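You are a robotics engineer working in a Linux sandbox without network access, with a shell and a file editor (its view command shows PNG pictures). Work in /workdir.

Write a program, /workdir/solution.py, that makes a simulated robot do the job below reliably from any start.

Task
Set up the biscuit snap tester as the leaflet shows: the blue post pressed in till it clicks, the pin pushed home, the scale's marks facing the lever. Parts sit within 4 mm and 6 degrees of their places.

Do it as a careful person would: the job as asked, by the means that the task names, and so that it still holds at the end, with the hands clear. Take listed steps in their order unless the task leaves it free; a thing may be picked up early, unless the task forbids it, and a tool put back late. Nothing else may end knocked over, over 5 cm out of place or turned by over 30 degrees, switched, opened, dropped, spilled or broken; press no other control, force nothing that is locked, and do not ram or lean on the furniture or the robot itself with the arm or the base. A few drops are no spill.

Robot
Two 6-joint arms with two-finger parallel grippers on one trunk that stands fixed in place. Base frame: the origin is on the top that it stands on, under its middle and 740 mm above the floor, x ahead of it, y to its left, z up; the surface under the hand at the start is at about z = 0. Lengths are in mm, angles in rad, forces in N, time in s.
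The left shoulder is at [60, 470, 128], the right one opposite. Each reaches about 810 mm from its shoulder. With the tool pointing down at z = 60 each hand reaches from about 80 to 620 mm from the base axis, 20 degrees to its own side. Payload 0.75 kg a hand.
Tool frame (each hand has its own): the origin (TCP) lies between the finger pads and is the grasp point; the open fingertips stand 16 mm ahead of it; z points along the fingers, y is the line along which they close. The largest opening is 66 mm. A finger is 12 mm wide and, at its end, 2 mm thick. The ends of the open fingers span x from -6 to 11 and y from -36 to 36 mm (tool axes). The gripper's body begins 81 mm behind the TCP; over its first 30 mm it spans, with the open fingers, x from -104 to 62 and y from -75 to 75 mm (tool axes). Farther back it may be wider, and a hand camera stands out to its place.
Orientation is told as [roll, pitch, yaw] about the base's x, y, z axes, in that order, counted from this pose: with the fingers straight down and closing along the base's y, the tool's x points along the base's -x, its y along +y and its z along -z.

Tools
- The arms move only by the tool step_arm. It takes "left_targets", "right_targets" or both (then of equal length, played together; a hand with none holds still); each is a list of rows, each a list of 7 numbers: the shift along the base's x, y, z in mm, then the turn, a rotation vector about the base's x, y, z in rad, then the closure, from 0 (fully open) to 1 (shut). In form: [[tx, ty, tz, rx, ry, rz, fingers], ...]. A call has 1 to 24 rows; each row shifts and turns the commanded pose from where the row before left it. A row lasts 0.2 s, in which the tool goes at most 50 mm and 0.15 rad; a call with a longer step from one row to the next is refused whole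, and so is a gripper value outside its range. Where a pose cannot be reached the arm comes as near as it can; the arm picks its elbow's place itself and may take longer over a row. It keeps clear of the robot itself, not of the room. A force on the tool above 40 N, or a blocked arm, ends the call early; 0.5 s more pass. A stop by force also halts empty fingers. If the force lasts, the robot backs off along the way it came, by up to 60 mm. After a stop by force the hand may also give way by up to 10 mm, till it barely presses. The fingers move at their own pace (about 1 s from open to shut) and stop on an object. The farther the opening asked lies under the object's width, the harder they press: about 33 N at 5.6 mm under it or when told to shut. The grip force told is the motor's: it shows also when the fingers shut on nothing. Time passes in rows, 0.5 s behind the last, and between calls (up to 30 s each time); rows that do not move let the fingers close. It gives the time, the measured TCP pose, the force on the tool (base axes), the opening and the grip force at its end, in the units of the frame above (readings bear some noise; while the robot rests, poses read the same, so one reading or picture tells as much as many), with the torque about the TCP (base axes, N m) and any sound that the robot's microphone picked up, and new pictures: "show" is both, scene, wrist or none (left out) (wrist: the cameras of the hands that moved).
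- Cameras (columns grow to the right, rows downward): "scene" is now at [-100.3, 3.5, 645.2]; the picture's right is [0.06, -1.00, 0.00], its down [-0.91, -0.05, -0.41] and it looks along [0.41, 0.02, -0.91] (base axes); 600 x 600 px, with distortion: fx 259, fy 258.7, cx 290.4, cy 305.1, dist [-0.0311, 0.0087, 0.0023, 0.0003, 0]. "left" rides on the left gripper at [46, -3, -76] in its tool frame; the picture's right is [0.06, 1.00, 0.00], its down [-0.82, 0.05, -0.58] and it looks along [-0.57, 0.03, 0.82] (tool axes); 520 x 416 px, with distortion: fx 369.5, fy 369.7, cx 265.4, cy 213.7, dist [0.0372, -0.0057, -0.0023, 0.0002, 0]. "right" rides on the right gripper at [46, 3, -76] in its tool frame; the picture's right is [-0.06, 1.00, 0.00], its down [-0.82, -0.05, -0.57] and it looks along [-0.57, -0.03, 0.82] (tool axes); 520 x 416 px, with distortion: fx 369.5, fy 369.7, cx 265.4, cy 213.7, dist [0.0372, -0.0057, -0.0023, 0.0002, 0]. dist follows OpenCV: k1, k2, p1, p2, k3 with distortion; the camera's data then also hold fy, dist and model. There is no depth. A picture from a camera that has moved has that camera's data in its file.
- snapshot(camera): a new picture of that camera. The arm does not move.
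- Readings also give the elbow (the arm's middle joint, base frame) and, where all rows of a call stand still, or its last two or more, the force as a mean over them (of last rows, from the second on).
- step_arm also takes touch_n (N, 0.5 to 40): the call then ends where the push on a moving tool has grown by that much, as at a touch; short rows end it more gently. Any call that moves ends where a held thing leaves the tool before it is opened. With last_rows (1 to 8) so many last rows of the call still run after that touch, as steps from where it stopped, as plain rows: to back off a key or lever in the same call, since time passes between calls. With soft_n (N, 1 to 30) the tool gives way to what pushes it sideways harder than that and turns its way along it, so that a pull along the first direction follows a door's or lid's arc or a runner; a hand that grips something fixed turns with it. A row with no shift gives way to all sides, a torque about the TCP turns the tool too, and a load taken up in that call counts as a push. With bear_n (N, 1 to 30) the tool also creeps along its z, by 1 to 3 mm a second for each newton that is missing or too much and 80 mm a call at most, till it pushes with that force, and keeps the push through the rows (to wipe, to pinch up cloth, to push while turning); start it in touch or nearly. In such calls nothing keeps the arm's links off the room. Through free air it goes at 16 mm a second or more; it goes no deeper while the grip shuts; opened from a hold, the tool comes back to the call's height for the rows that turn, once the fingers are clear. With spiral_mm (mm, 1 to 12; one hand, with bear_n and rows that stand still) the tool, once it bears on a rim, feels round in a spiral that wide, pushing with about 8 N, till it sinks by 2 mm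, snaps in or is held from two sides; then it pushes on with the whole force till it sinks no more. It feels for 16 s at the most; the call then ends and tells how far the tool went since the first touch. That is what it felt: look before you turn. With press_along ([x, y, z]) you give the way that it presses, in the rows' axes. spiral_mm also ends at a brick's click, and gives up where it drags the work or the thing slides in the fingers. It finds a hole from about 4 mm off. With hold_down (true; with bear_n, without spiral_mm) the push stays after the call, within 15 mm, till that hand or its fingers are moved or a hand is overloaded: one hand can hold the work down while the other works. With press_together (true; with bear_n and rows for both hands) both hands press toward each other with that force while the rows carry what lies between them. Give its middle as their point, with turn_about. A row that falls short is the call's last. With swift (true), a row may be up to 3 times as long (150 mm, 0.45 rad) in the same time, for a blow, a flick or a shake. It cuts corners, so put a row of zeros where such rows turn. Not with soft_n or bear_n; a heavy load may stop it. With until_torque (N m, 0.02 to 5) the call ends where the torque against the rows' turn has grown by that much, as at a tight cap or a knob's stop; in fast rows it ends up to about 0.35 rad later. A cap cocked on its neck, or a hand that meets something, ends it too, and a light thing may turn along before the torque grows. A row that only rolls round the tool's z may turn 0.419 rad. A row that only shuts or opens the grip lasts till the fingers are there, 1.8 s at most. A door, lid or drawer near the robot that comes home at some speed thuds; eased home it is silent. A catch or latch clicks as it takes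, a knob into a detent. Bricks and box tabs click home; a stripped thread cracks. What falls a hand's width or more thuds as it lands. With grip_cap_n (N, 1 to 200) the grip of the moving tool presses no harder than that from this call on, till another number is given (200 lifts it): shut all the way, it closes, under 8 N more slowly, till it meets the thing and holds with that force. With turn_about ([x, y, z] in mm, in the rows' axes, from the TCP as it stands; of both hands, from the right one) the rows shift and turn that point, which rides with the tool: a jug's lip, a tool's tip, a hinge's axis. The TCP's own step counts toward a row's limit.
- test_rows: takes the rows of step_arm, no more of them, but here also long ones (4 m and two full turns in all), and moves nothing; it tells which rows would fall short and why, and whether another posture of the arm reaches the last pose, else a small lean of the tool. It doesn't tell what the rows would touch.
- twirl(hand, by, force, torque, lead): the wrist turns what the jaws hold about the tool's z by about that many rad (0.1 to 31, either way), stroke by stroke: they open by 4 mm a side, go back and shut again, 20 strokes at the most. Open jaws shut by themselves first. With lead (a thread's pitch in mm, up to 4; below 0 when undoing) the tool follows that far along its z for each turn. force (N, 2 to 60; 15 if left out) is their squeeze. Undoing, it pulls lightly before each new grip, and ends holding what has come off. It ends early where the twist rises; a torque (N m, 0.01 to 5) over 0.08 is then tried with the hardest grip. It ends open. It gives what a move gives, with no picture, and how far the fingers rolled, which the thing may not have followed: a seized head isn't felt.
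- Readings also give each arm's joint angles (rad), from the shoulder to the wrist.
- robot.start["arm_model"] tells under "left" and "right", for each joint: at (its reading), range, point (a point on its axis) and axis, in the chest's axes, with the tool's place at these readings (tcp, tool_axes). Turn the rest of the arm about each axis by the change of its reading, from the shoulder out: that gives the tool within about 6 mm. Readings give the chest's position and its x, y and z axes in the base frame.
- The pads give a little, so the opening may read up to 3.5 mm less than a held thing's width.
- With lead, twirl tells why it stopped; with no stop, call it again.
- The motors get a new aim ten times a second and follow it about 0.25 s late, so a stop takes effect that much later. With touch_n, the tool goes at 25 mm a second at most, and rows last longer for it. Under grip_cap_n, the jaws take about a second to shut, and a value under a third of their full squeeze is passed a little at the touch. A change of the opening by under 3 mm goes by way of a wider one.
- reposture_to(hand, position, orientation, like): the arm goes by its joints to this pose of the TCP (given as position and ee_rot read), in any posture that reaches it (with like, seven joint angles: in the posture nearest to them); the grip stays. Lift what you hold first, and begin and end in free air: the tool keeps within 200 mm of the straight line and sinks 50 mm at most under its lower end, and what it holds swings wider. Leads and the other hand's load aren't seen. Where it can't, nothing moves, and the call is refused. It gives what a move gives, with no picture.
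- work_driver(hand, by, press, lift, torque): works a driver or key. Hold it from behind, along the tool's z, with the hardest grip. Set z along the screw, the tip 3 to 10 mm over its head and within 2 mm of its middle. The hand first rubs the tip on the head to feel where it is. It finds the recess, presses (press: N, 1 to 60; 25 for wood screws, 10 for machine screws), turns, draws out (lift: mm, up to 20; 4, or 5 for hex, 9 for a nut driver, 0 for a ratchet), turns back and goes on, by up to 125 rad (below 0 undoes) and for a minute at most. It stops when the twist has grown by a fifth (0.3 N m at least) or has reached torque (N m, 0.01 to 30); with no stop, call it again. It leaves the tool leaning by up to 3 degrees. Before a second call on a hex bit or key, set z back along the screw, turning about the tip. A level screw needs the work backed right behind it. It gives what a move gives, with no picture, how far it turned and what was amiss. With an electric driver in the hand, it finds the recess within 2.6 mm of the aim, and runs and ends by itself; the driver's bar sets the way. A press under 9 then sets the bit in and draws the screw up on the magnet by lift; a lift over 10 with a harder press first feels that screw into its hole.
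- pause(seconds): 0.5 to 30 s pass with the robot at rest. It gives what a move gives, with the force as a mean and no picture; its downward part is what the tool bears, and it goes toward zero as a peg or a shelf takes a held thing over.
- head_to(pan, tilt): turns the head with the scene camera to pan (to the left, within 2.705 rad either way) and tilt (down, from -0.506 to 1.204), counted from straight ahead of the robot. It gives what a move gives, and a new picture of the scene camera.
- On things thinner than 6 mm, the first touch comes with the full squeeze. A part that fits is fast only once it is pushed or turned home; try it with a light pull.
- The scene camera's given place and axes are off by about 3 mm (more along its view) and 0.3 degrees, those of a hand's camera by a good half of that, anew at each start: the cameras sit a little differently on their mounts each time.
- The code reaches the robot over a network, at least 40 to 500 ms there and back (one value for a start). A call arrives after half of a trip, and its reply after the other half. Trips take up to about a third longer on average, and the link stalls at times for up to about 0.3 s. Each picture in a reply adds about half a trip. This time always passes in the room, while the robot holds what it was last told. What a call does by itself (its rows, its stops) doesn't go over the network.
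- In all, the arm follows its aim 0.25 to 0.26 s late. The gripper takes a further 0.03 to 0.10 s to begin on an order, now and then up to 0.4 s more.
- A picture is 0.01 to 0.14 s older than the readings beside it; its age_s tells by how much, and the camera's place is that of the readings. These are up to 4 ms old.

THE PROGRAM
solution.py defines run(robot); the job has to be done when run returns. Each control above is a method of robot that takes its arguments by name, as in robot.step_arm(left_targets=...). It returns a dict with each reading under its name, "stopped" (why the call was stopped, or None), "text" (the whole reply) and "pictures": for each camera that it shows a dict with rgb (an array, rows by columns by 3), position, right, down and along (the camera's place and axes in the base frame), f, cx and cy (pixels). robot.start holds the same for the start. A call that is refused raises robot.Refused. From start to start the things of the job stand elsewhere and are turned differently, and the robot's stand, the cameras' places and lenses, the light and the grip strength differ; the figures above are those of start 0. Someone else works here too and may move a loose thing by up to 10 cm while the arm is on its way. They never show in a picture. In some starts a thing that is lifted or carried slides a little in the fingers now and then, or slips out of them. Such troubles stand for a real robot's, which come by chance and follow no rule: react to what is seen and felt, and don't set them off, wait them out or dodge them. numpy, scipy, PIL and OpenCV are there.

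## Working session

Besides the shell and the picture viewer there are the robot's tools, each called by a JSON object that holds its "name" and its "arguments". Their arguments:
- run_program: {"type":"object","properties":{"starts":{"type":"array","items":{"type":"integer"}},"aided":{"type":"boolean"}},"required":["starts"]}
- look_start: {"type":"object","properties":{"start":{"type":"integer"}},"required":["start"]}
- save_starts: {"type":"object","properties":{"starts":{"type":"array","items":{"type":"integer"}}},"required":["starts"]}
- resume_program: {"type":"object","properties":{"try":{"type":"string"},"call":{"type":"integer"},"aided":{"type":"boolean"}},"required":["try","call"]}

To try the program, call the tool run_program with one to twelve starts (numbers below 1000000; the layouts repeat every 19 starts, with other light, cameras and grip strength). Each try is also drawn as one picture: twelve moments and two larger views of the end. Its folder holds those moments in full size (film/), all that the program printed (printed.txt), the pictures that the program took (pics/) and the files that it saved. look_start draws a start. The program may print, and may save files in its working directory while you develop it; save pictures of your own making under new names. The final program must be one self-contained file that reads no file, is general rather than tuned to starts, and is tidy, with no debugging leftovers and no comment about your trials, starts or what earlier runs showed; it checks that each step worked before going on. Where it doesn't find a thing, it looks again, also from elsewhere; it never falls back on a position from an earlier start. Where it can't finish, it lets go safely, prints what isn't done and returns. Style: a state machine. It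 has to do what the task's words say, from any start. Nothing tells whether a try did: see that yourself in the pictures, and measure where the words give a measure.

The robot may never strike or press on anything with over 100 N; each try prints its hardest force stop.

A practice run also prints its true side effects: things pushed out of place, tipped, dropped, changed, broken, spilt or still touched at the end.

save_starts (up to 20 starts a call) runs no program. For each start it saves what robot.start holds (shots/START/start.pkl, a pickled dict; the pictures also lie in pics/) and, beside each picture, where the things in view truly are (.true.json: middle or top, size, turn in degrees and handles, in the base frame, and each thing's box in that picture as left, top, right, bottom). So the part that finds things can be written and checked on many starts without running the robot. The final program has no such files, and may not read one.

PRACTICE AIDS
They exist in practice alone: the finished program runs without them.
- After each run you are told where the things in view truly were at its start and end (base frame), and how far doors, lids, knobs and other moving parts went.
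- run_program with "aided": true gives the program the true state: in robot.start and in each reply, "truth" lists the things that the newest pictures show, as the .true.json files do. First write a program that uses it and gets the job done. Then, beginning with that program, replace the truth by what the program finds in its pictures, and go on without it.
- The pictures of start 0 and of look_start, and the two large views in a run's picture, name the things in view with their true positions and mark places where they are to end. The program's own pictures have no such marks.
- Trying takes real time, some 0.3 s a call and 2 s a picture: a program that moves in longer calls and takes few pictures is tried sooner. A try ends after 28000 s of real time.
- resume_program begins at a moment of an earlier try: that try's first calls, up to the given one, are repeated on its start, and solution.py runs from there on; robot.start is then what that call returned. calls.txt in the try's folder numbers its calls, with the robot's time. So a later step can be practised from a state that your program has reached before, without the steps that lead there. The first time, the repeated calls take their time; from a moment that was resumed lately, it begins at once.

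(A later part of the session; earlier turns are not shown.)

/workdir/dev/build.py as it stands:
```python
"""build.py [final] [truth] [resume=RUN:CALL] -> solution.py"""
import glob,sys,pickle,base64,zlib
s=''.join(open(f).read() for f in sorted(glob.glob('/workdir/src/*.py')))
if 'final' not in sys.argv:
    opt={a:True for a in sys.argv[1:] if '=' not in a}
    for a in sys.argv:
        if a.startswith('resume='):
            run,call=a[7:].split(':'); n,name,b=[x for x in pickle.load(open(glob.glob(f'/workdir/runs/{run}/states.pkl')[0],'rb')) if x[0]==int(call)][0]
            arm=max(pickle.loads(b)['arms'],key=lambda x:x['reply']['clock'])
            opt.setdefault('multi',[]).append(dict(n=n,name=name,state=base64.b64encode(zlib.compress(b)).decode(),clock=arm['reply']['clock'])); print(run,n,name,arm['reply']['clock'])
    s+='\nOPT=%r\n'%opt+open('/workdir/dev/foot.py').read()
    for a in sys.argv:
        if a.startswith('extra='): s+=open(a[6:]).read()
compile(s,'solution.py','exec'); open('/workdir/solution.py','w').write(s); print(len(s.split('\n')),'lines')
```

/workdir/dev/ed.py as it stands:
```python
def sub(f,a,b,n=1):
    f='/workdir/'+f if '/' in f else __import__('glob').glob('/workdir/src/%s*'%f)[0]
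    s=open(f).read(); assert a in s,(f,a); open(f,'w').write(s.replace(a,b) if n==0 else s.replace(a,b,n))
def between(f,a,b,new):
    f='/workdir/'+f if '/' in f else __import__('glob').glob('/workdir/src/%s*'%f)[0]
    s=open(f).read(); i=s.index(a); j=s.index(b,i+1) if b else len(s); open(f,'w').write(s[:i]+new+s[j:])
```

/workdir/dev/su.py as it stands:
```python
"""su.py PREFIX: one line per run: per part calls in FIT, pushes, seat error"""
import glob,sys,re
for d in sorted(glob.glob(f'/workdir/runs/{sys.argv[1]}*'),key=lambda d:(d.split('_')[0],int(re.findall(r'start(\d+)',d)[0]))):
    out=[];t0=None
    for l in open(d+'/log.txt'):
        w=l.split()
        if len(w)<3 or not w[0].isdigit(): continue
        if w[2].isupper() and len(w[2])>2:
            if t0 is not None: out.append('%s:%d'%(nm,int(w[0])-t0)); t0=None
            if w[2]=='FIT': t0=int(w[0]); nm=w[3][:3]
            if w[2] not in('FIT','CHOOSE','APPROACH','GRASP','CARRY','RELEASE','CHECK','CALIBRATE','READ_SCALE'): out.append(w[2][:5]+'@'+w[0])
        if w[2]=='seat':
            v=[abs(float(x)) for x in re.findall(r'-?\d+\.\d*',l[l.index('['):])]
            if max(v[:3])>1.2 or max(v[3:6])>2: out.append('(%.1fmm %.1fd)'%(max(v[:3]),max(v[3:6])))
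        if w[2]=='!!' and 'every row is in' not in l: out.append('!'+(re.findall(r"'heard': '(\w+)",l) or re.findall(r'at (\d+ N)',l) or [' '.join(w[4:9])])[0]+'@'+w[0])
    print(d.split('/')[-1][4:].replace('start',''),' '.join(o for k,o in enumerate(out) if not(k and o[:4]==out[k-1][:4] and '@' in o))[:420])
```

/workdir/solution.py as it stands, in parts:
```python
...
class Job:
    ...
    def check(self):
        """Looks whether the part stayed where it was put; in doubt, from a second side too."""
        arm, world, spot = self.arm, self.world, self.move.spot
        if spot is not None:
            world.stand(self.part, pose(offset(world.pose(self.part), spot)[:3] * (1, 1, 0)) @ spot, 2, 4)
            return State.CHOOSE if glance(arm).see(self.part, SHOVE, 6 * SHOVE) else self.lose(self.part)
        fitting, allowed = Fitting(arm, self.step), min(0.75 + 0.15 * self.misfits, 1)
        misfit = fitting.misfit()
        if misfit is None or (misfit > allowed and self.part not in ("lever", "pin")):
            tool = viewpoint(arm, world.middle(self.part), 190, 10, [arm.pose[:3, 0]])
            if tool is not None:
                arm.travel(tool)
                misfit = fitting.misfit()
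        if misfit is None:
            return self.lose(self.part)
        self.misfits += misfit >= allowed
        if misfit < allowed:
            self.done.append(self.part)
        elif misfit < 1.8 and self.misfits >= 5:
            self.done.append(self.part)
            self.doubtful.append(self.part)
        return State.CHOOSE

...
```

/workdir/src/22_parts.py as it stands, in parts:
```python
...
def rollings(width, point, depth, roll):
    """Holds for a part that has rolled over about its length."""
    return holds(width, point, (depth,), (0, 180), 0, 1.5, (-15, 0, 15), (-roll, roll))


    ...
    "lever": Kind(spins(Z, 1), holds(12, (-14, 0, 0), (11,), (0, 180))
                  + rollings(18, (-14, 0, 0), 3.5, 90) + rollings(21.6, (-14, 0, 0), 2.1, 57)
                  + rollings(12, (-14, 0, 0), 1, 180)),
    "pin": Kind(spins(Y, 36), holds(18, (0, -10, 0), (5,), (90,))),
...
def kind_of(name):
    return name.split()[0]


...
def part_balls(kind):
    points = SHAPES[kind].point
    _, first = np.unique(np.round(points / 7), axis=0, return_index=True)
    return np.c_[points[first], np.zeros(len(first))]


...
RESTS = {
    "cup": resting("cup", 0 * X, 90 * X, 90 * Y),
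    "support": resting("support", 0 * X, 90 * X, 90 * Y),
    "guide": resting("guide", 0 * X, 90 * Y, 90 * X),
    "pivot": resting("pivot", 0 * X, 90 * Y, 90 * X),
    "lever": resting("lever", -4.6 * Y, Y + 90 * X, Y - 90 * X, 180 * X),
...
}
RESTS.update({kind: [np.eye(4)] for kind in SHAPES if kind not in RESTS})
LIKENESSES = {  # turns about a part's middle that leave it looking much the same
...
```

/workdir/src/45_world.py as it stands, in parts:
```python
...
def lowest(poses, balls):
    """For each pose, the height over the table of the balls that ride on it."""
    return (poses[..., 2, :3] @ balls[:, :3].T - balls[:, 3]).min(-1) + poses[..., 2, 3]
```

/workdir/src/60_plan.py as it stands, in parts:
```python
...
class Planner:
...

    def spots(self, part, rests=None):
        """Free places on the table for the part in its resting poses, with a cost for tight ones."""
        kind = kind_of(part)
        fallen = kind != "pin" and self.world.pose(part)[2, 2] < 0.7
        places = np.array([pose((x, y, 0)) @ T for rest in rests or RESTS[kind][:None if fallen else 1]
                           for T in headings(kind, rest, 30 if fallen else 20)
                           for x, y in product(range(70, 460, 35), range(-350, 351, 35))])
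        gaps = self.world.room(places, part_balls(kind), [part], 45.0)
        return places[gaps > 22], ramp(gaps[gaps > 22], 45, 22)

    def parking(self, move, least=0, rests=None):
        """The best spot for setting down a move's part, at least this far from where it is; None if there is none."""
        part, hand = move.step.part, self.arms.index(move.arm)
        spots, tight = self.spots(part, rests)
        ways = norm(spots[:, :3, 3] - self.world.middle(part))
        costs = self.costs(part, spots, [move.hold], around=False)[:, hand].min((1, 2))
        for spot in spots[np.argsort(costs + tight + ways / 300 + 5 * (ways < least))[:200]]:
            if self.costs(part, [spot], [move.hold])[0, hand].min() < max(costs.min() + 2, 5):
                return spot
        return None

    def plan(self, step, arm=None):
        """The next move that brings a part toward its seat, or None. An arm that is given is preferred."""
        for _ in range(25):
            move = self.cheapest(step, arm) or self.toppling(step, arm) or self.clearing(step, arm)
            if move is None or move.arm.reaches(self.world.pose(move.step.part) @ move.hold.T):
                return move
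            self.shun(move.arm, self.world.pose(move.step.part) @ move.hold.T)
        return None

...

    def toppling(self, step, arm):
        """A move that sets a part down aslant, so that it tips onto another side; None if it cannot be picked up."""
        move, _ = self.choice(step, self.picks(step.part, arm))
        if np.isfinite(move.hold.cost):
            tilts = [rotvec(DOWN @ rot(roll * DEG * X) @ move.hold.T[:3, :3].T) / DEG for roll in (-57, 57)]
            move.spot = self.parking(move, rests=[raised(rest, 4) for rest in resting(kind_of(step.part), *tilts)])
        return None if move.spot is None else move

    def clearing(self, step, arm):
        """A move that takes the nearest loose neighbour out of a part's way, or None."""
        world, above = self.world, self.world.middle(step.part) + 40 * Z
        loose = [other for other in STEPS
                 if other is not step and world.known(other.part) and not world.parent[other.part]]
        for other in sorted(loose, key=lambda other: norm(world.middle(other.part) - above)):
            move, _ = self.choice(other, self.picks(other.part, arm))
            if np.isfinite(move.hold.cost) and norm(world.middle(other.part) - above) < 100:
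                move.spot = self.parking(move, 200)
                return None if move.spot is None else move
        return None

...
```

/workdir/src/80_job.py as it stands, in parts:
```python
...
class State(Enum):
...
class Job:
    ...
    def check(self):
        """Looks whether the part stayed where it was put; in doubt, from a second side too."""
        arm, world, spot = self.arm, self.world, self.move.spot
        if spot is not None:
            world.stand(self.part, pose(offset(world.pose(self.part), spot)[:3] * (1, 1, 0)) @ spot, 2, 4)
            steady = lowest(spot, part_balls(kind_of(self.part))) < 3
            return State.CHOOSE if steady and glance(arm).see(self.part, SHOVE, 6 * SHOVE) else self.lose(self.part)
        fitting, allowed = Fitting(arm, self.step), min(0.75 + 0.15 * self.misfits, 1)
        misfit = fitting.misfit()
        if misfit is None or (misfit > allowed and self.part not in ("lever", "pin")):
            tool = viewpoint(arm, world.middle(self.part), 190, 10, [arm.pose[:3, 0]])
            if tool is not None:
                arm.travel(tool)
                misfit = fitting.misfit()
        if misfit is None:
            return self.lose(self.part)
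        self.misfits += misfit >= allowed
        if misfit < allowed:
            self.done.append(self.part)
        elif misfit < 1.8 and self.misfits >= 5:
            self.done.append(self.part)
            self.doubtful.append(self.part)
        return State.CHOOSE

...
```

{"name": "resume_program", "arguments": {"try": "025_start95", "call": 444}}

```text
start 95: the program ran to its end; ended at 3016 s after 424 calls; force stops 0; side effects: none; picture: runs/035_start95/film.png
truly, at the start (base frame, mm): tester base middle [142.0, 114.0, 10.0], turned -90.0 degrees; guide post middle [254.0, 361.0, 43.0], turned -101.0 degrees; biscuit support middle [394.0, 80.0, 23.0], turned 74.0 degrees; biscuit support middle [20.0, 326.0, 23.0], turned -27.0 degrees; crumb cup middle [319.0, 475.0, 14.0], turned -33.0 degrees; scale plate middle [357.0, 176.0, 50.0], turned -26.0 degrees; finger biscuit middle [448.0, 392.0, 19.0], turned -118.0 degrees; lever arm middle [362.0, -353.0, 37.0], turned -91.0 degrees; pivot pin middle [297.0, -284.0, 34.0], turned -91.0 degrees; weight carrier middle [585.0, -231.0, 30.0], turned -54.0 degrees; large weight middle [294.0, 31.0, 6.0], turned 49.0 degrees; medium weight middle [250.0, -148.0, 6.0], turned 94.0 degrees; small weight middle [314.0, -88.0, 5.0], turned 36.0 degrees; pivot post middle [409.0, 307.0, 44.0], turned -92.0 degrees; biscuit rest middle [448.0, 392.0, 7.0], turned -118.0 degrees; leaflet middle [603.0, 78.0, 133.0], turned -93.0 degrees
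truly, at the end (base frame, mm): tester base middle [142.0, 114.0, 10.0], turned -90.0 degrees; guide post middle [141.0, 47.0, 51.0], turned 90.0 degrees; biscuit support middle [173.0, 114.0, 31.0], turned 90.0 degrees; biscuit support middle [111.0, 114.0, 31.0], turned -90.0 degrees; crumb cup middle [142.0, 114.0, 22.0], turned -90.0 degrees; scale plate middle [357.0, 176.0, 50.0], turned -26.0 degrees; finger biscuit middle [430.0, 338.0, 6.0], turned -107.0 degrees; lever arm middle [95.0, -293.0, 15.0], turned -44.0 degrees; pivot pin middle [287.0, -283.0, 34.0], turned -93.0 degrees; weight carrier middle [585.0, -231.0, 30.0], turned -54.0 degrees; large weight middle [294.0, 31.0, 6.0], turned 49.0 degrees; medium weight middle [250.0, -148.0, 6.0], turned 94.0 degrees; small weight middle [314.0, -88.0, 5.0], turned 36.0 degrees; pivot post middle [143.0, 229.0, 52.0], turned -90.0 degrees; lever holder middle [327.0, -349.0, 20.0], turned -91.0 degrees; biscuit rest middle [448.0, 392.0, 7.0], turned -118.0 degrees
resumed 444 1050.4 1050.4
Not done: lever, pin, scale, carrier, large, medium, small
calls 868 pics 72 sim 3016.3 cpu 2140 real 3585
```

```bash
cd /workdir; dev/lp 035_start95 455 900 | grep "plan\|search\|!!\|shut\|RECOVER\|NOFIT" | cut -c1-150 | head -40
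```

```text
455 plan lever right w 12 lean 0 cost 1.7 [327.9 -338.9 42.3] spot [140 -280 19.8]
461 shut 11.4 33.3
476 search p5 lever True .60 [127 -286.5 9] up -1.00
476 plan lever right w 12 lean -15 cost 1.6 [116.3 -268.2 22.9] spot [105 -280 36.7]
478 plan lever right w 12 lean -15 cost 1.6 [116.7 -268 22.9] spot [105 -280 36.7]
484 shut 11.5 33.3
499 search p9 lever False .50 up -.53
503 search p10 lever True .84 [95.4 -293.5 9] up -1.00
504 !! test_rows None {'every row is in reach': ''} []
504 plan lever right w 12 lean -15 cost 1.8 [79.8 -279.1 22.9] spot [105 -280 36.7]
508 !! test_rows None {'every row is in reach': ''} []
508 plan lever right w 12 lean -15 cost 1.8 [79.8 -279 22.9] spot [105 -280 36.7]
514 shut 11.3 32.9
529 search p14 lever False .49 up -.53
533 search p15 lever True .83 [97 -288.8 9] up -1.00
534 !! test_rows None {'every row is in reach': ''} []
534 plan lever right w 12 lean -15 cost 1.8 [81.1 -274.6 22.9] spot [105 -280 36.7]
538 !! test_rows None {'every row is in reach': ''} []
538 plan lever right w 12 lean -15 cost 1.8 [81.3 -274.4 22.9] spot [105 -280 36.7]
544 shut 11.6 33.4
559 search p19 lever False .53 up -.53
563 search p20 lever True .83 [96.3 -289.9 9] up -1.00
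564 !! test_rows None {'every row is in reach': ''} []
564 plan lever right w 12 lean -15 cost 1.8 [80.2 -276 22.9] spot [105 -280 36.7]
568 !! test_rows None {'every row is in reach': ''} []
568 plan lever right w 12 lean -15 cost 1.8 [80.5 -275.7 22.9] spot [105 -280 36.7]
575 shut 11.4 33.5
577 !! step_arm stopped in row 14 (right hand): the arm was blocked; the commanded pose is now the measured one {'stopped in row 14 (right hand)': 'th
577 RECOVER lever right
583 search p23 lever True .76 [116.7 -307.3 10.5] up -.99
584 !! test_rows None {'every row is in reach': ''} []
584 plan lever right w 12 lean -15 cost 2.4 [106.1 -288.8 24.3] spot [105 -280 36.7]
587 !! test_rows None {'every row is in reach': ''} []
587 plan lever right w 12 lean -15 cost 1.8 [107.2 -287.6 23.5] spot [105 -280 36.7]
593 shut 11.3 32.9
606 search p27 lever False .42 up -.53
610 search p28 lever True .87 [99.9 -284.2 9] up -1.00
611 !! test_rows None {'every row is in reach': ''} []
611 plan lever right w 12 lean -15 cost 1.7 [85.5 -268.6 22.9] spot [105 -280 36.7]
614 !! test_rows None {'every row is in reach': ''} []
```

```bash
cd /workdir && grep "stopped in row" runs/035_start95/log.txt | cut -c1-120; cat > /tmp/e13.py <<'E'
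import sys; sys.path.insert(0,'/workdir/dev')
from ed import *
sub('80','''            steady = lowest(spot, part_balls(kind_of(self.part))) < 3
            return State.CHOOSE if steady and glance''','''            return State.CHOOSE if glance''')
between('60','    def toppling','    def clearing','')
sub('60',' or self.toppling(step, arm)','')
sub('60','def spots(self, part, rests=None)','def spots(self, part)')
sub('60','in rests or RESTS','in RESTS')
sub('60','least=0, rests=None)','least=0)')
sub('60','self.spots(part, rests)','self.spots(part)')
sub('22','''2.1, 57)
                  + rollings(12, (-14, 0, 0), 1, 180)),''','''2.1, 57)),''')
E
python3 /tmp/e13.py; export OMP_NUM_THREADS=1 OPENBLAS_NUM_THREADS=1; python3 dev/build.py truth && python3 dev/fake.py 7; rm -rf runs/*/pics; rm -rf /tmp/src_036; cp -r src /tmp/src_036; python3 dev/build.py
```

```text
 577  1675   !! step_arm stopped in row 14 (right hand): the arm was blocked; the commanded pose is now the measured one
 625  1935   !! step_arm stopped in row 15 (right hand): the arm was blocked; the commanded pose is now the measured one
2404 lines
The tester is set up.
calls 478 pics 95 sim 880.1000000000449 cpu 53 real 53
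2404 lines
```

{"name": "run_program", "arguments": {"starts": [114,115,116,117,118,119,120,121,122,123,124,125]}}

```text
start 114: the program ran to its end; ended at 1167 s after 498 calls; force stops 0; side effects: none; picture: runs/036_start114/film.png
truly, at the start (base frame, mm): tester base middle [142.0, 114.0, 10.0], turned -90.0 degrees; guide post middle [254.0, 361.0, 43.0], turned -101.0 degrees; biscuit support middle [394.0, 80.0, 23.0], turned 74.0 degrees; biscuit support middle [20.0, 326.0, 23.0], turned -27.0 degrees; crumb cup middle [319.0, 475.0, 14.0], turned -33.0 degrees; scale plate middle [357.0, 176.0, 50.0], turned -26.0 degrees; finger biscuit middle [448.0, 392.0, 19.0], turned -118.0 degrees; lever arm middle [362.0, -353.0, 37.0], turned -91.0 degrees; pivot pin middle [297.0, -284.0, 34.0], turned -91.0 degrees; weight carrier middle [585.0, -231.0, 30.0], turned -54.0 degrees; large weight middle [294.0, 31.0, 6.0], turned 49.0 degrees; medium weight middle [250.0, -148.0, 6.0], turned 94.0 degrees; small weight middle [314.0, -88.0, 5.0], turned 36.0 degrees; pivot post middle [409.0, 307.0, 44.0], turned -92.0 degrees; biscuit rest middle [448.0, 392.0, 7.0], turned -118.0 degrees; leaflet middle [603.0, 78.0, 133.0], turned -93.0 degrees
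truly, at the end (base frame, mm): tester base middle [142.0, 114.0, 10.0], turned -90.0 degrees; guide post middle [141.0, 46.0, 51.0], turned 90.0 degrees; biscuit support middle [173.0, 114.0, 31.0], turned 90.0 degrees; biscuit support middle [110.0, 115.0, 31.0], turned 90.0 degrees; crumb cup middle [142.0, 115.0, 22.0], turned 89.0 degrees; scale plate middle [185.0, -4.0, 58.0], turned -91.0 degrees; finger biscuit middle [143.0, 114.0, 53.0], turned 89.0 degrees; lever arm middle [142.0, 126.0, 74.0], turned -91.0 degrees; pivot pin middle [137.0, 229.0, 81.0], turned -90.0 degrees; weight carrier middle [141.0, -3.0, 105.0], turned -88.0 degrees; large weight middle [141.0, -3.0, 97.0], turned 84.0 degrees; medium weight middle [141.0, -3.0, 109.0], turned -61.0 degrees; small weight middle [141.0, -4.0, 120.0], turned -146.0 degrees; pivot post middle [143.0, 229.0, 52.0], turned 90.0 degrees; lever holder middle [327.0, -349.0, 20.0], turned -91.0 degrees; biscuit rest middle [448.0, 392.0, 7.0], turned -118.0 degrees
The tester is set up.
calls 498 pics 95 sim 1166.8 cpu 254 real 1869

start 115: the program ran to its end; ended at 1168 s after 470 calls; force stops 0; side effects: none; picture: runs/036_start115/film.png
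truly, at the start (base frame, mm): tester base middle [294.0, 111.0, 10.0], turned -144.0 degrees; guide post middle [373.0, 427.0, 43.0], turned -85.0 degrees; biscuit support middle [212.0, 560.0, 23.0], turned -114.0 degrees; biscuit support middle [609.0, 464.0, 23.0], turned -92.0 degrees; crumb cup middle [216.0, 351.0, 14.0], turned 144.0 degrees; scale plate middle [461.0, 482.0, 50.0], turned -108.0 degrees; finger biscuit middle [366.0, 543.0, 19.0], turned -85.0 degrees; lever arm middle [441.0, -241.0, 37.0], turned -83.0 degrees; pivot pin middle [368.0, -181.0, 34.0], turned -83.0 degrees; weight carrier middle [341.0, -416.0, 30.0], turned -168.0 degrees; large weight middle [221.0, -99.0, 6.0], turned -57.0 degrees; medium weight middle [114.0, -120.0, 6.0], turned -8.0 degrees; small weight middle [126.0, -317.0, 5.0], turned -62.0 degrees; pivot post middle [404.0, 287.0, 44.0], turned 0.0 degrees; lever holder middle [406.0, -242.0, 20.0], turned -83.0 degrees; leaflet middle [604.0, 112.0, 133.0], turned -90.0 degrees
truly, at the end (base frame, mm): tester base middle [294.0, 111.0, 10.0], turned -144.0 degrees; guide post middle [238.0, 71.0, 51.0], turned 36.0 degrees; biscuit support middle [275.0, 136.0, 31.0], turned 36.0 degrees; biscuit support middle [312.0, 86.0, 31.0], turned -144.0 degrees; crumb cup middle [294.0, 111.0, 22.0], turned -144.0 degrees; scale plate middle [224.0, 6.0, 58.0], turned -144.0 degrees; finger biscuit middle [293.0, 111.0, 53.0], turned -144.0 degrees; lever arm middle [303.0, 117.0, 74.0], turned -144.0 degrees; pivot pin middle [383.0, 183.0, 81.0], turned -144.0 degrees; weight carrier middle [198.0, 40.0, 105.0], turned 45.0 degrees; large weight middle [198.0, 40.0, 97.0], turned -5.0 degrees; medium weight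 middle [198.0, 40.0, 109.0], turned -154.0 degrees; small weight middle [198.0, 40.0, 120.0], turned 130.0 degrees; pivot post middle [386.0, 179.0, 52.0], turned -144.0 degrees; biscuit rest middle [366.0, 543.0, 7.0], turned -85.0 degrees; lever holder middle [406.0, -242.0, 20.0], turned -83.0 degrees
The tester is set up.
calls 470 pics 93 sim 1167.8 cpu 233 real 1928

start 116: the program ran to its end; ended at 1182 s after 508 calls; force stops 4, the hardest at 43 N; side effects: none; picture: runs/036_start116/film.png
truly, at the start (base frame, mm): tester base middle [225.0, -64.0, 10.0], turned -97.0 degrees; guide post middle [297.0, 243.0, 43.0], turned -63.0 degrees; biscuit support middle [356.0, 68.0, 23.0], turned 83.0 degrees; biscuit support middle [425.0, 457.0, 23.0], turned 5.0 degrees; crumb cup middle [141.0, 298.0, 14.0], turned 89.0 degrees; scale plate middle [193.0, 159.0, 50.0], turned -179.0 degrees; finger biscuit middle [341.0, 374.0, 19.0], turned -77.0 degrees; lever arm middle [369.0, -376.0, 37.0], turned -77.0 degrees; pivot pin middle [289.0, -324.0, 34.0], turned -77.0 degrees; weight carrier middle [403.0, -13.0, 30.0], turned -30.0 degrees; large weight middle [176.0, -349.0, 6.0], turned 82.0 degrees; medium weight middle [514.0, -325.0, 6.0], turned 16.0 degrees; small weight middle [575.0, -246.0, 5.0], turned 171.0 degrees; pivot post middle [275.0, 181.0, 44.0], turned -10.0 degrees; biscuit rest middle [341.0, 374.0, 7.0], turned -77.0 degrees; leaflet middle [574.0, 119.0, 133.0], turned -85.0 degrees
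truly, at the end (base frame, mm): tester base middle [225.0, -64.0, 10.0], turned -97.0 degrees; guide post middle [217.0, -131.0, 51.0], turned -97.0 degrees; biscuit support middle [256.0, -67.0, 30.0], turned 83.0 degrees; biscuit support middle [194.0, -59.0, 31.0], turned 83.0 degrees; crumb cup middle [225.0, -63.0, 22.0], turned -97.0 degrees; scale plate middle [255.0, -186.0, 58.0], turned -97.0 degrees; finger biscuit middle [224.0, -63.0, 53.0], turned -97.0 degrees; lever arm middle [226.0, -52.0, 74.0], turned -97.0 degrees; pivot pin middle [233.0, 51.0, 81.0], turned -97.0 degrees; weight carrier middle [210.0, -181.0, 105.0], turned -29.0 degrees; large weight middle [210.0, -181.0, 97.0], turned -120.0 degrees; medium weight middle [209.0, -181.0, 109.0], turned 73.0 degrees; small weight middle [209.0, -182.0, 120.0], turned 124.0 degrees; pivot post middle [239.0, 51.0, 52.0], turned 83.0 degrees; lever holder middle [334.0, -381.0, 20.0], turned -77.0 degrees; biscuit rest middle [341.0, 374.0, 7.0], turned -77.0 degrees
The tester is set up.
calls 508 pics 98 sim 1181.8 cpu 286 real 2057

start 117: the program ran to its end; ended at 1290 s after 584 calls; force stops 0; side effects: none; picture: runs/036_start117/film.png
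truly, at the start (base frame, mm): tester base middle [205.0, 48.0, 10.0], turned 109.0 degrees; guide post middle [219.0, 288.0, 43.0], turned -127.0 degrees; biscuit support middle [369.0, 2.0, 23.0], turned 70.0 degrees; biscuit support middle [57.0, 263.0, 23.0], turned -65.0 degrees; crumb cup middle [325.0, 561.0, 14.0], turned -153.0 degrees; scale plate middle [250.0, 557.0, 50.0], turned 62.0 degrees; finger biscuit middle [260.0, 445.0, 19.0], turned -99.0 degrees; lever arm middle [354.0, -315.0, 37.0], turned -92.0 degrees; pivot pin middle [291.0, -244.0, 34.0], turned -92.0 degrees; weight carrier middle [111.0, -326.0, 30.0], turned 136.0 degrees; large weight middle [452.0, -261.0, 6.0], turned 29.0 degrees; medium weight middle [152.0, -163.0, 6.0], turned 134.0 degrees; small weight middle [209.0, -153.0, 5.0], turned -6.0 degrees; pivot post middle [360.0, 323.0, 44.0], turned -17.0 degrees; leaflet middle [523.0, 12.0, 133.0], turned -82.0 degrees; lever holder middle [320.0, -310.0, 20.0], turned -92.0 degrees
truly, at the end (base frame, mm): tester base middle [205.0, 48.0, 10.0], turned 109.0 degrees; guide post middle [183.0, 113.0, 51.0], turned 109.0 degrees; biscuit support middle [176.0, 38.0, 31.0], turned -71.0 degrees; biscuit support middle [235.0, 58.0, 31.0], turned 109.0 degrees; crumb cup middle [205.0, 48.0, 22.0], turned 109.0 degrees; scale plate middle [126.0, 147.0, 58.0], turned 109.0 degrees; finger biscuit middle [205.0, 48.0, 53.0], turned 109.0 degrees; lever arm middle [209.0, 37.0, 74.0], turned 109.0 degrees; pivot pin middle [247.0, -59.0, 81.0], turned 109.0 degrees; weight carrier middle [167.0, 160.0, 105.0], turned 169.0 degrees; large weight middle [167.0, 160.0, 97.0], turned 139.0 degrees; medium weight middle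 [168.0, 159.0, 109.0], turned 12.0 degrees; small weight middle [167.0, 160.0, 120.0], turned 108.0 degrees; pivot post middle [242.0, -61.0, 52.0], turned -72.0 degrees; biscuit rest middle [260.0, 445.0, 7.0], turned -99.0 degrees; lever holder middle [320.0, -310.0, 20.0], turned -92.0 degrees
The tester is set up.
calls 584 pics 110 sim 1289.8 cpu 264 real 2057

start 118: the program ran to its end; ended at 1113 s after 456 calls; force stops 0; side effects: none; picture: runs/036_start118/film.png
truly, at the start (base frame, mm): tester base middle [323.0, 7.0, 10.0], turned -103.0 degrees; guide post middle [329.0, 262.0, 43.0], turned -127.0 degrees; biscuit support middle [415.0, 285.0, 23.0], turned 172.0 degrees; biscuit support middle [77.0, 269.0, 23.0], turned -139.0 degrees; crumb cup middle [197.0, 318.0, 14.0], turned -134.0 degrees; scale plate middle [341.0, 321.0, 50.0], turned -139.0 degrees; finger biscuit middle [327.0, 451.0, 19.0], turned -77.0 degrees; lever arm middle [465.0, -352.0, 37.0], turned -115.0 degrees; pivot pin middle [434.0, -262.0, 34.0], turned -115.0 degrees; weight carrier middle [139.0, -253.0, 30.0], turned -10.0 degrees; large weight middle [166.0, -98.0, 6.0], turned -151.0 degrees; medium weight middle [215.0, -218.0, 6.0], turned -132.0 degrees; small weight middle [80.0, -93.0, 5.0], turned 60.0 degrees; pivot post middle [478.0, 326.0, 44.0], turned 81.0 degrees; leaflet middle [550.0, 21.0, 133.0], turned -95.0 degrees; biscuit rest middle [327.0, 451.0, 7.0], turned -77.0 degrees
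truly, at the end (base frame, mm): tester base middle [323.0, 7.0, 10.0], turned -103.0 degrees; guide post middle [307.0, -60.0, 51.0], turned 77.0 degrees; biscuit support middle [353.0, 0.0, 31.0], turned 77.0 degrees; biscuit support middle [292.0, 14.0, 31.0], turned 77.0 degrees; crumb cup middle [323.0, 7.0, 22.0], turned 77.0 degrees; scale plate middle [339.0, -118.0, 58.0], turned -103.0 degrees; finger biscuit middle [323.0, 6.0, 53.0], turned -103.0 degrees; lever arm middle [325.0, 19.0, 74.0], turned -103.0 degrees; pivot pin middle [344.0, 120.0, 81.0], turned -103.0 degrees; weight carrier middle [295.0, -107.0, 105.0], turned -28.0 degrees; large weight middle [294.0, -107.0, 97.0], turned 37.0 degrees; medium weight middle [295.0, -108.0, 109.0], turned 161.0 degrees; small weight middle [295.0, -107.0, 120.0], turned -86.0 degrees; pivot post middle [349.0, 119.0, 52.0], turned -103.0 degrees; biscuit rest middle [327.0, 451.0, 7.0], turned -77.0 degrees; lever holder middle [435.0, -334.0, 20.0], turned -115.0 degrees
The tester is set up.
calls 456 pics 91 sim 1112.6 cpu 226 real 1818

start 119: the program ran to its end; ended at 1326 s after 542 calls; force stops 0; side effects: none; picture: runs/036_start119/film.png
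truly, at the start (base frame, mm): tester base middle [256.0, -76.0, 10.0], turned 86.0 degrees; guide post middle [285.0, 291.0, 43.0], turned -73.0 degrees; biscuit support middle [262.0, 146.0, 23.0], turned 31.0 degrees; biscuit support middle [560.0, 203.0, 23.0], turned 16.0 degrees; crumb cup middle [419.0, 139.0, 14.0], turned -44.0 degrees; scale plate middle [592.0, 264.0, 50.0], turned 19.0 degrees; finger biscuit middle [309.0, 390.0, 19.0], turned -93.0 degrees; lever arm middle [347.0, -451.0, 37.0], turned -94.0 degrees; pivot pin middle [286.0, -379.0, 34.0], turned -94.0 degrees; weight carrier middle [232.0, -555.0, 28.0], turned -141.0 degrees; large weight middle [375.0, -183.0, 6.0], turned -87.0 degrees; medium weight middle [194.0, -465.0, 6.0], turned 175.0 degrees; small weight middle [403.0, -13.0, 5.0], turned 118.0 degrees; pivot post middle [236.0, 209.0, 44.0], turned 12.0 degrees; leaflet middle [602.0, -68.0, 133.0], turned -90.0 degrees; biscuit rest middle [309.0, 390.0, 7.0], turned -93.0 degrees
truly, at the end (base frame, mm): tester base middle [256.0, -76.0, 10.0], turned 86.0 degrees; guide post middle [261.0, -8.0, 51.0], turned -94.0 degrees; biscuit support middle [226.0, -74.0, 31.0], turned -93.0 degrees; crumb cup middle [256.0, -76.0, 22.0], turned -94.0 degrees; scale plate middle [220.0, 45.0, 58.0], turned 86.0 degrees; finger biscuit middle [256.0, -77.0, 53.0], turned -94.0 degrees; lever arm middle [256.0, -88.0, 74.0], turned 87.0 degrees; pivot pin middle [254.0, -191.0, 81.0], turned 86.0 degrees; weight carrier middle [264.0, 42.0, 105.0], turned 92.0 degrees; large weight middle [264.0, 42.0, 97.0], turned -99.0 degrees; medium weight middle [264.0, 41.0, 109.0], turned 89.0 degrees; small weight middle [264.0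, 42.0, 120.0], turned -147.0 degrees; pivot post middle [249.0, -191.0, 52.0], turned 87.0 degrees; lever holder middle [313.0, -446.0, 20.0], turned -94.0 degrees; biscuit rest middle [309.0, 390.0, 7.0], turned -93.0 degrees
The tester is set up.
calls 542 pics 109 sim 1326.1 cpu 312 real 2066

start 120: the program ran to its end; ended at 1280 s after 569 calls; force stops 0; side effects: none; picture: runs/036_start120/film.png
truly, at the start (base frame, mm): tester base middle [362.0, 66.0, 10.0], turned -79.0 degrees; guide post middle [275.0, 409.0, 43.0], turned -62.0 degrees; biscuit support middle [148.0, 228.0, 23.0], turned 7.0 degrees; biscuit support middle [223.0, 194.0, 23.0], turned -145.0 degrees; crumb cup middle [92.0, 298.0, 14.0], turned -139.0 degrees; scale plate middle [357.0, 334.0, 50.0], turned -14.0 degrees; finger biscuit middle [476.0, 376.0, 19.0], turned -70.0 degrees; lever arm middle [416.0, -254.0, 37.0], turned -87.0 degrees; pivot pin middle [347.0, -189.0, 34.0], turned -87.0 degrees; weight carrier middle [305.0, -332.0, 28.0], turned 141.0 degrees; large weight middle [165.0, 84.0, 6.0], turned -50.0 degrees; medium weight middle [174.0, -219.0, 6.0], turned 34.0 degrees; small weight middle [150.0, -361.0, 5.0], turned 12.0 degrees; pivot post middle [435.0, 292.0, 44.0], turned -34.0 degrees; lever holder middle [381.0, -253.0, 20.0], turned -87.0 degrees; leaflet middle [605.0, 60.0, 133.0], turned -92.0 degrees
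truly, at the end (base frame, mm): tester base middle [362.0, 66.0, 10.0], turned -79.0 degrees; guide post middle [375.0, -1.0, 51.0], turned 101.0 degrees; biscuit support middle [331.0, 60.0, 31.0], turned -79.0 degrees; crumb cup middle [362.0, 66.0, 22.0], turned 102.0 degrees; scale plate middle [428.0, -41.0, 58.0], turned -79.0 degrees; finger biscuit middle [363.0, 66.0, 53.0], turned -79.0 degrees; lever arm middle [360.0, 78.0, 74.0], turned -79.0 degrees; pivot pin middle [334.0, 178.0, 81.0], turned -78.0 degrees; weight carrier middle [385.0, -50.0, 105.0], turned 62.0 degrees; large weight middle [385.0, -50.0, 97.0], turned -78.0 degrees; medium weight middle [384.0, -51.0, 109.0], turned 75.0 degrees; small weight middle [390.0, -45.0, 25.0], turned -155.0 degrees; pivot post middle [339.0, 179.0, 52.0], turned -79.0 degrees; biscuit rest middle [476.0, 376.0, 7.0], turned -70.0 degrees; lever holder middle [381.0, -253.0, 20.0], turned -87.0 degrees
Not done: small
calls 569 pics 103 sim 1279.5 cpu 290 real 2165

start 121: the program ran to its end; ended at 1361 s after 599 calls; force stops 0; side effects: none; picture: runs/036_start121/film.png
truly, at the start (base frame, mm): tester base middle [287.0, 62.0, 10.0], turned 87.0 degrees; guide post middle [139.0, 182.0, 8.0], turned -124.0 degrees; biscuit support middle [392.0, 282.0, 23.0], turned -85.0 degrees; biscuit support middle [82.0, 247.0, 23.0], turned 161.0 degrees; crumb cup middle [331.0, 421.0, 14.0], turned -15.0 degrees; scale plate middle [429.0, 350.0, 50.0], turned -130.0 degrees; finger biscuit middle [266.0, 339.0, 19.0], turned -91.0 degrees; lever arm middle [309.0, -415.0, 37.0], turned -96.0 degrees; pivot pin middle [252.0, -340.0, 34.0], turned -96.0 degrees; weight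 carrier middle [76.0, -177.0, 30.0], turned -19.0 degrees; large weight middle [106.0, -329.0, 6.0], turned -160.0 degrees; medium weight middle [332.0, -207.0, 6.0], turned 144.0 degrees; small weight middle [403.0, -144.0, 5.0], turned 35.0 degrees; pivot post middle [210.0, 213.0, 13.0], turned 51.0 degrees; leaflet middle [552.0, -83.0, 133.0], turned -86.0 degrees; biscuit rest middle [266.0, 339.0, 7.0], turned -91.0 degrees
truly, at the end (base frame, mm): tester base middle [287.0, 62.0, 10.0], turned 87.0 degrees; guide post middle [290.0, 130.0, 51.0], turned 87.0 degrees; biscuit support middle [255.0, 63.0, 30.0], turned -93.0 degrees; biscuit support middle [318.0, 60.0, 31.0], turned -93.0 degrees; crumb cup middle [287.0, 62.0, 22.0], turned -93.0 degrees; scale plate middle [249.0, 182.0, 58.0], turned 87.0 degrees; finger biscuit middle [287.0, 62.0, 53.0], turned 87.0 degrees; lever arm middle [286.0, 51.0, 74.0], turned 87.0 degrees; pivot pin middle [286.0, -53.0, 81.0], turned 87.0 degrees; weight carrier middle [292.0, 181.0, 105.0], turned -110.0 degrees; large weight middle [292.0, 181.0, 97.0], turned -23.0 degrees; medium weight middle [292.0, 181.0, 109.0], turned -3.0 degrees; small weight middle [292.0, 181.0, 120.0], turned 75.0 degrees; pivot post middle [280.0, -53.0, 52.0], turned 87.0 degrees; lever holder middle [275.0, -408.0, 20.0], turned -96.0 degrees; biscuit rest middle [266.0, 339.0, 7.0], turned -91.0 degrees
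The tester is set up.
calls 599 pics 112 sim 1360.4 cpu 283 real 2104

start 122: the program ran to its end; ended at 1070 s after 447 calls; force stops 0; side effects: none; picture: runs/036_start122/film.png
truly, at the start (base frame, mm): tester base middle [234.0, 11.0, 10.0], turned 148.0 degrees; guide post middle [418.0, 279.0, 43.0], turned -104.0 degrees; biscuit support middle [370.0, 188.0, 23.0], turned 121.0 degrees; biscuit support middle [297.0, 213.0, 23.0], turned 151.0 degrees; crumb cup middle [63.0, 254.0, 14.0], turned -137.0 degrees; scale plate middle [339.0, 290.0, 50.0], turned 34.0 degrees; finger biscuit middle [376.0, 422.0, 19.0], turned -61.0 degrees; lever arm middle [488.0, -350.0, 37.0], turned -74.0 degrees; pivot pin middle [406.0, -302.0, 34.0], turned -74.0 degrees; weight carrier middle [241.0, -402.0, 30.0], turned -5.0 degrees; large weight middle [245.0, -199.0, 6.0], turned 79.0 degrees; medium weight middle [292.0, -299.0, 6.0], turned -12.0 degrees; small weight middle [443.0, -129.0, 5.0], turned -4.0 degrees; pivot post middle [239.0, 326.0, 44.0], turned 40.0 degrees; leaflet middle [600.0, 50.0, 133.0], turned -90.0 degrees; biscuit rest middle [376.0, 422.0, 7.0], turned -61.0 degrees
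truly, at the end (base frame, mm): tester base middle [234.0, 11.0, 10.0], turned 148.0 degrees; guide post middle [175.0, 46.0, 51.0], turned -31.0 degrees; biscuit support middle [218.0, -16.0, 30.0], turned -32.0 degrees; biscuit support middle [250.0, 37.0, 31.0], turned -32.0 degrees; crumb cup middle [234.0, 11.0, 22.0], turned 148.0 degrees; scale plate middle [111.0, 35.0, 58.0], turned 148.0 degrees; finger biscuit middle [233.0, 10.0, 53.0], turned 148.0 degrees; lever arm middle [243.0, 4.0, 74.0], turned 149.0 degrees; pivot pin middle [335.0, -45.0, 81.0], turned 149.0 degrees; weight carrier middle [132.0, 70.0, 105.0], turned -99.0 degrees; large weight middle [131.0, 70.0, 97.0], turned 10.0 degrees; medium weight middle [131.0, 70.0, 109.0], turned 127.0 degrees; small weight middle [131.0, 70.0, 120.0], turned -42.0 degrees; pivot post middle [332.0, -50.0, 52.0], turned 148.0 degrees; biscuit rest middle [376.0, 422.0, 7.0], turned -61.0 degrees; lever holder middle [453.0, -356.0, 20.0], turned -74.0 degrees
The tester is set up.
calls 447 pics 90 sim 1069.8 cpu 256 real 1781

start 123: the program ran to its end; ended at 1184 s after 523 calls; force stops 0; side effects: none; picture: runs/036_start123/film.png
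truly, at the start (base frame, mm): tester base middle [403.0, 21.0, 10.0], turned -92.0 degrees; guide post middle [344.0, 378.0, 43.0], turned -75.0 degrees; biscuit support middle [194.0, 18.0, 23.0], turned 64.0 degrees; biscuit support middle [519.0, 430.0, 23.0], turned 78.0 degrees; crumb cup middle [437.0, 347.0, 14.0], turned 166.0 degrees; scale plate middle [373.0, 265.0, 50.0], turned 2.0 degrees; finger biscuit middle [220.0, 384.0, 19.0], turned -73.0 degrees; lever arm middle [424.0, -304.0, 37.0], turned -87.0 degrees; pivot pin middle [356.0, -238.0, 34.0], turned -87.0 degrees; weight carrier middle [174.0, -178.0, 30.0], turned -9.0 degrees; large weight middle [239.0, -52.0, 6.0], turned -78.0 degrees; medium weight middle [180.0, 81.0, 6.0], turned -83.0 degrees; small weight middle [145.0, -29.0, 5.0], turned -75.0 degrees; pivot post middle [288.0, 216.0, 44.0], turned 70.0 degrees; leaflet middle [611.0, 77.0, 133.0], turned -90.0 degrees; lever holder middle [389.0, -302.0, 20.0], turned -87.0 degrees
truly, at the end (base frame, mm): tester base middle [403.0, 21.0, 10.0], turned -92.0 degrees; guide post middle [400.0, -47.0, 51.0], turned -92.0 degrees; biscuit support middle [372.0, 22.0, 31.0], turned -92.0 degrees; crumb cup middle [403.0, 21.0, 22.0], turned 88.0 degrees; scale plate middle [443.0, -99.0, 58.0], turned -92.0 degrees; finger biscuit middle [402.0, 22.0, 53.0], turned 88.0 degrees; lever arm middle [403.0, 32.0, 74.0], turned -92.0 degrees; pivot pin middle [402.0, 136.0, 81.0], turned -92.0 degrees; weight carrier middle [398.0, -97.0, 105.0], turned -61.0 degrees; large weight middle [398.0, -98.0, 97.0], turned 123.0 degrees; medium weight middle [397.0, -97.0, 109.0], turned -142.0 degrees; small weight middle [397.0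, -98.0, 120.0], turned -8.0 degrees; pivot post middle [407.0, 136.0, 52.0], turned 88.0 degrees; biscuit rest middle [220.0, 384.0, 7.0], turned -73.0 degrees; lever holder middle [389.0, -302.0, 20.0], turned -87.0 degrees
The tester is set up.
calls 523 pics 99 sim 1183.7 cpu 276 real 1946

start 124: the program ran to its end; ended at 1220 s after 502 calls; force stops 0; side effects: none; picture: runs/036_start124/film.png
truly, at the start (base frame, mm): tester base middle [104.0, 242.0, 10.0], turned -161.0 degrees; guide post middle [369.0, 408.0, 43.0], turned -103.0 degrees; biscuit support middle [526.0, 414.0, 23.0], turned -58.0 degrees; biscuit support middle [383.0, 201.0, 23.0], turned 51.0 degrees; crumb cup middle [438.0, 581.0, 14.0], turned -4.0 degrees; scale plate middle [539.0, 510.0, 50.0], turned 164.0 degrees; finger biscuit middle [315.0, 482.0, 19.0], turned -78.0 degrees; lever arm middle [390.0, -189.0, 37.0], turned -95.0 degrees; pivot pin middle [330.0, -115.0, 34.0], turned -95.0 degrees; weight carrier middle [488.0, -195.0, 30.0], turned -130.0 degrees; large weight middle [212.0, 40.0, 6.0], turned -167.0 degrees; medium weight middle [195.0, -335.0, 6.0], turned -88.0 degrees; small weight middle [98.0, -97.0, 5.0], turned -159.0 degrees; pivot post middle [402.0, 108.0, 44.0], turned -131.0 degrees; biscuit rest middle [315.0, 482.0, 7.0], turned -78.0 degrees; lever holder middle [355.0, -183.0, 20.0], turned -95.0 degrees
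truly, at the end (base frame, mm): tester base middle [104.0, 242.0, 10.0], turned -161.0 degrees; guide post middle [40.0, 220.0, 51.0], turned 19.0 degrees; biscuit support middle [114.0, 213.0, 31.0], turned 19.0 degrees; biscuit support middle [94.0, 271.0, 31.0], turned 19.0 degrees; crumb cup middle [104.0, 242.0, 22.0], turned 19.0 degrees; scale plate middle [7.0, 162.0, 58.0], turned -161.0 degrees; finger biscuit middle [103.0, 243.0, 53.0], turned -161.0 degrees; lever arm middle [115.0, 246.0, 74.0], turned -161.0 degrees; pivot pin middle [211.0, 284.0, 81.0], turned -161.0 degrees; weight carrier middle [-8.0, 205.0, 105.0], turned -33.0 degrees; large weight middle [-8.0, 206.0, 97.0], turned 127.0 degrees; medium weight middle [-9.0, 206.0, 109.0], turned 130.0 degrees; small weight middle [-9.0, 205.0, 120.0], turned -109.0 degrees; pivot post middle [213.0, 279.0, 52.0], turned 19.0 degrees; biscuit rest middle [315.0, 482.0, 7.0], turned -78.0 degrees; lever holder middle [355.0, -182.0, 20.0], turned -95.0 degrees
The tester is set up.
calls 502 pics 102 sim 1220.2 cpu 276 real 2022

start 125: the program ran to its end; ended at 1215 s after 491 calls; force stops 0; side effects: none; picture: runs/036_start125/film.png
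truly, at the start (base frame, mm): tester base middle [250.0, -30.0, 10.0], turned 180.0 degrees; guide post middle [337.0, 297.0, 43.0], turned -121.0 degrees; biscuit support middle [91.0, 97.0, 23.0], turned 3.0 degrees; biscuit support middle [525.0, 444.0, 23.0], turned 149.0 degrees; crumb cup middle [391.0, 467.0, 14.0], turned 12.0 degrees; scale plate middle [203.0, 300.0, 50.0], turned -80.0 degrees; finger biscuit middle [248.0, 424.0, 19.0], turned -91.0 degrees; lever arm middle [456.0, -324.0, 37.0], turned -92.0 degrees; pivot pin middle [393.0, -253.0, 34.0], turned -92.0 degrees; weight carrier middle [227.0, -228.0, 30.0], turned -8.0 degrees; large weight middle [51.0, -148.0, 6.0], turned 110.0 degrees; medium weight middle [325.0, -175.0, 6.0], turned 150.0 degrees; small weight middle [247.0, 116.0, 5.0], turned -126.0 degrees; pivot post middle [328.0, 196.0, 44.0], turned 11.0 degrees; lever holder middle [421.0, -319.0, 20.0], turned -92.0 degrees; biscuit rest middle [248.0, 424.0, 7.0], turned -91.0 degrees
truly, at the end (base frame, mm): tester base middle [250.0, -30.0, 10.0], turned 180.0 degrees; guide post middle [182.0, -29.0, 51.0], turned 0.0 degrees; biscuit support middle [250.0, 1.0, 31.0], turned 0.0 degrees; biscuit support middle [250.0, -61.0, 31.0], turned 180.0 degrees; crumb cup middle [250.0, -30.0, 22.0], turned 0.0 degrees; scale plate middle [132.0, -74.0, 58.0], turned 180.0 degrees; finger biscuit middle [250.0, -31.0, 53.0], turned 0.0 degrees; lever arm middle [261.0, -30.0, 74.0], turned 179.0 degrees; pivot pin middle [365.0, -25.0, 81.0], turned 179.0 degrees; weight carrier middle [131.0, -28.0, 105.0], turned 71.0 degrees; large weight middle [131.0, -28.0, 97.0], turned 142.0 degrees; medium weight middle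 [131.0, -28.0, 109.0], turned 30.0 degrees; small weight middle [131.0, -28.0, 120.0], turned 18.0 degrees; pivot post middle [365.0, -31.0, 52.0], turned 180.0 degrees; biscuit rest middle [248.0, 424.0, 7.0], turned -91.0 degrees; lever holder middle [421.0, -319.0, 20.0], turned -92.0 degrees
The tester is set up.
calls 491 pics 97 sim 1214.8 cpu 246 real 1923
```

```bash
cd /workdir; rm -rf runs/*/pics; python3 dev/su.py 036
```

```text
114 SURVE@0 cup:9 sup:12 sup:9 gui:13 !snap@153 piv:10 bis:6 lev:16 SET_D@235 pin:18 sca:10 car:10 lar:17 med:41 sma:25 (0.6mm 2.2d) FINIS@494
115 SURVE@0 cup:10 sup:8 sup:10 gui:10 !snap@154 piv:12 bis:6 lev:18 SET_D@241 pin:17 sca:10 car:8 lar:25 med:13 sma:16 FINIS@466
116 SURVE@0 cup:9 sup:12 sup:14 gui:10 !snap@155 piv:10 bis:8 !stopped in row 10 (right@204 RECOV@204 SEEK@207 lev:15 pin:20 SET_D@297 !41 N@302 RECOV@302 SET_D@308 !42 N@309 RECOV@309 SET_D@314 !43 N@315 RECOV@315 SET_D@320 !41 N@321 RECOV@321 SET_D@326 SEEK@340 sca:13 car:10 lar:14 med:15 sma:12 FINIS@504
117 SURVE@0 cup:11 sup:11 sup:9 gui:23 !snap@165 piv:10 bis:6 !stopped in row 8 (right@215 RECOV@215 SEEK@218 lev:14 pin:19 sca:12 SET_D@340 car:10 SET_D@399 lar:20 (0.6mm 2.4d) med:16 sma:38 SET_D@534 sma:14 FINIS@579
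118 SURVE@0 cup:10 sup:11 sup:10 gui:12 !snap@156 piv:14 bis:8 lev:19 pin:18 SET_D@280 sca:9 car:10 lar:23 med:14 sma:12 FINIS@452
119 SURVE@0 SEEK@7 cup:11 sup:11 sup:11 gui:10 SET_D@177 !snap@213 piv:9 bis:8 lev:16 pin:18 (1.7mm 0.4d) pin:3 sca:10 car:11 lar:38 !None {'right hand would fall@463 med:17 sma:18 FINIS@538
120 SURVE@0 cup:10 sup:10 sup:9 gui:11 !snap@142 piv:9 bis:5 lev:18 (1.5mm 0.9d) SET_D@227 pin:15 sca:10 car:10 lar:52 med:37 SET_D@448 med:24 !None {'right hand would fall@501 !stopped in row 11 (right@517 RECOV@517 SEEK@520 sma:29 FINIS@564 !stopped in row 6 (right@566
121 SURVE@0 cup:10 sup:10 sup:11 SET_D@109 gui:8 SET_D@153 !snap@189 piv:8 bis:7 lev:32 pin:18 (2.3mm 0.6d) pin:4 sca:11 car:10 SET_D@418 lar:18 SET_D@482 med:16 SET_D@550 sma:14 FINIS@595
122 SURVE@0 cup:9 sup:12 sup:10 gui:10 !snap@144 piv:12 bis:5 lev:17 SET_D@225 pin:18 sca:11 car:11 lar:18 med:15 sma:10 FINIS@443
123 SURVE@0 cup:8 sup:11 sup:11 gui:13 !snap@150 piv:14 bis:7 lev:32 SET_D@251 pin:18 SET_D@313 sca:10 car:9 lar:23 med:47 sma:14 FINIS@519
124 SURVE@0 cup:10 sup:9 sup:9 gui:12 !snap@147 piv:12 bis:4 SET_D@196 lev:14 pin:18 sca:10 SET_D@327 car:9 lar:17 SET_D@417 SEEK@433 med:15 sma:11 FINIS@498
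125 SURVE@0 cup:12 sup:14 sup:11 gui:12 !snap@159 piv:12 bis:11 lev:13 SET_D@243 pin:16 sca:9 car:10 lar:23 med:20 sma:33 FINIS@487
```

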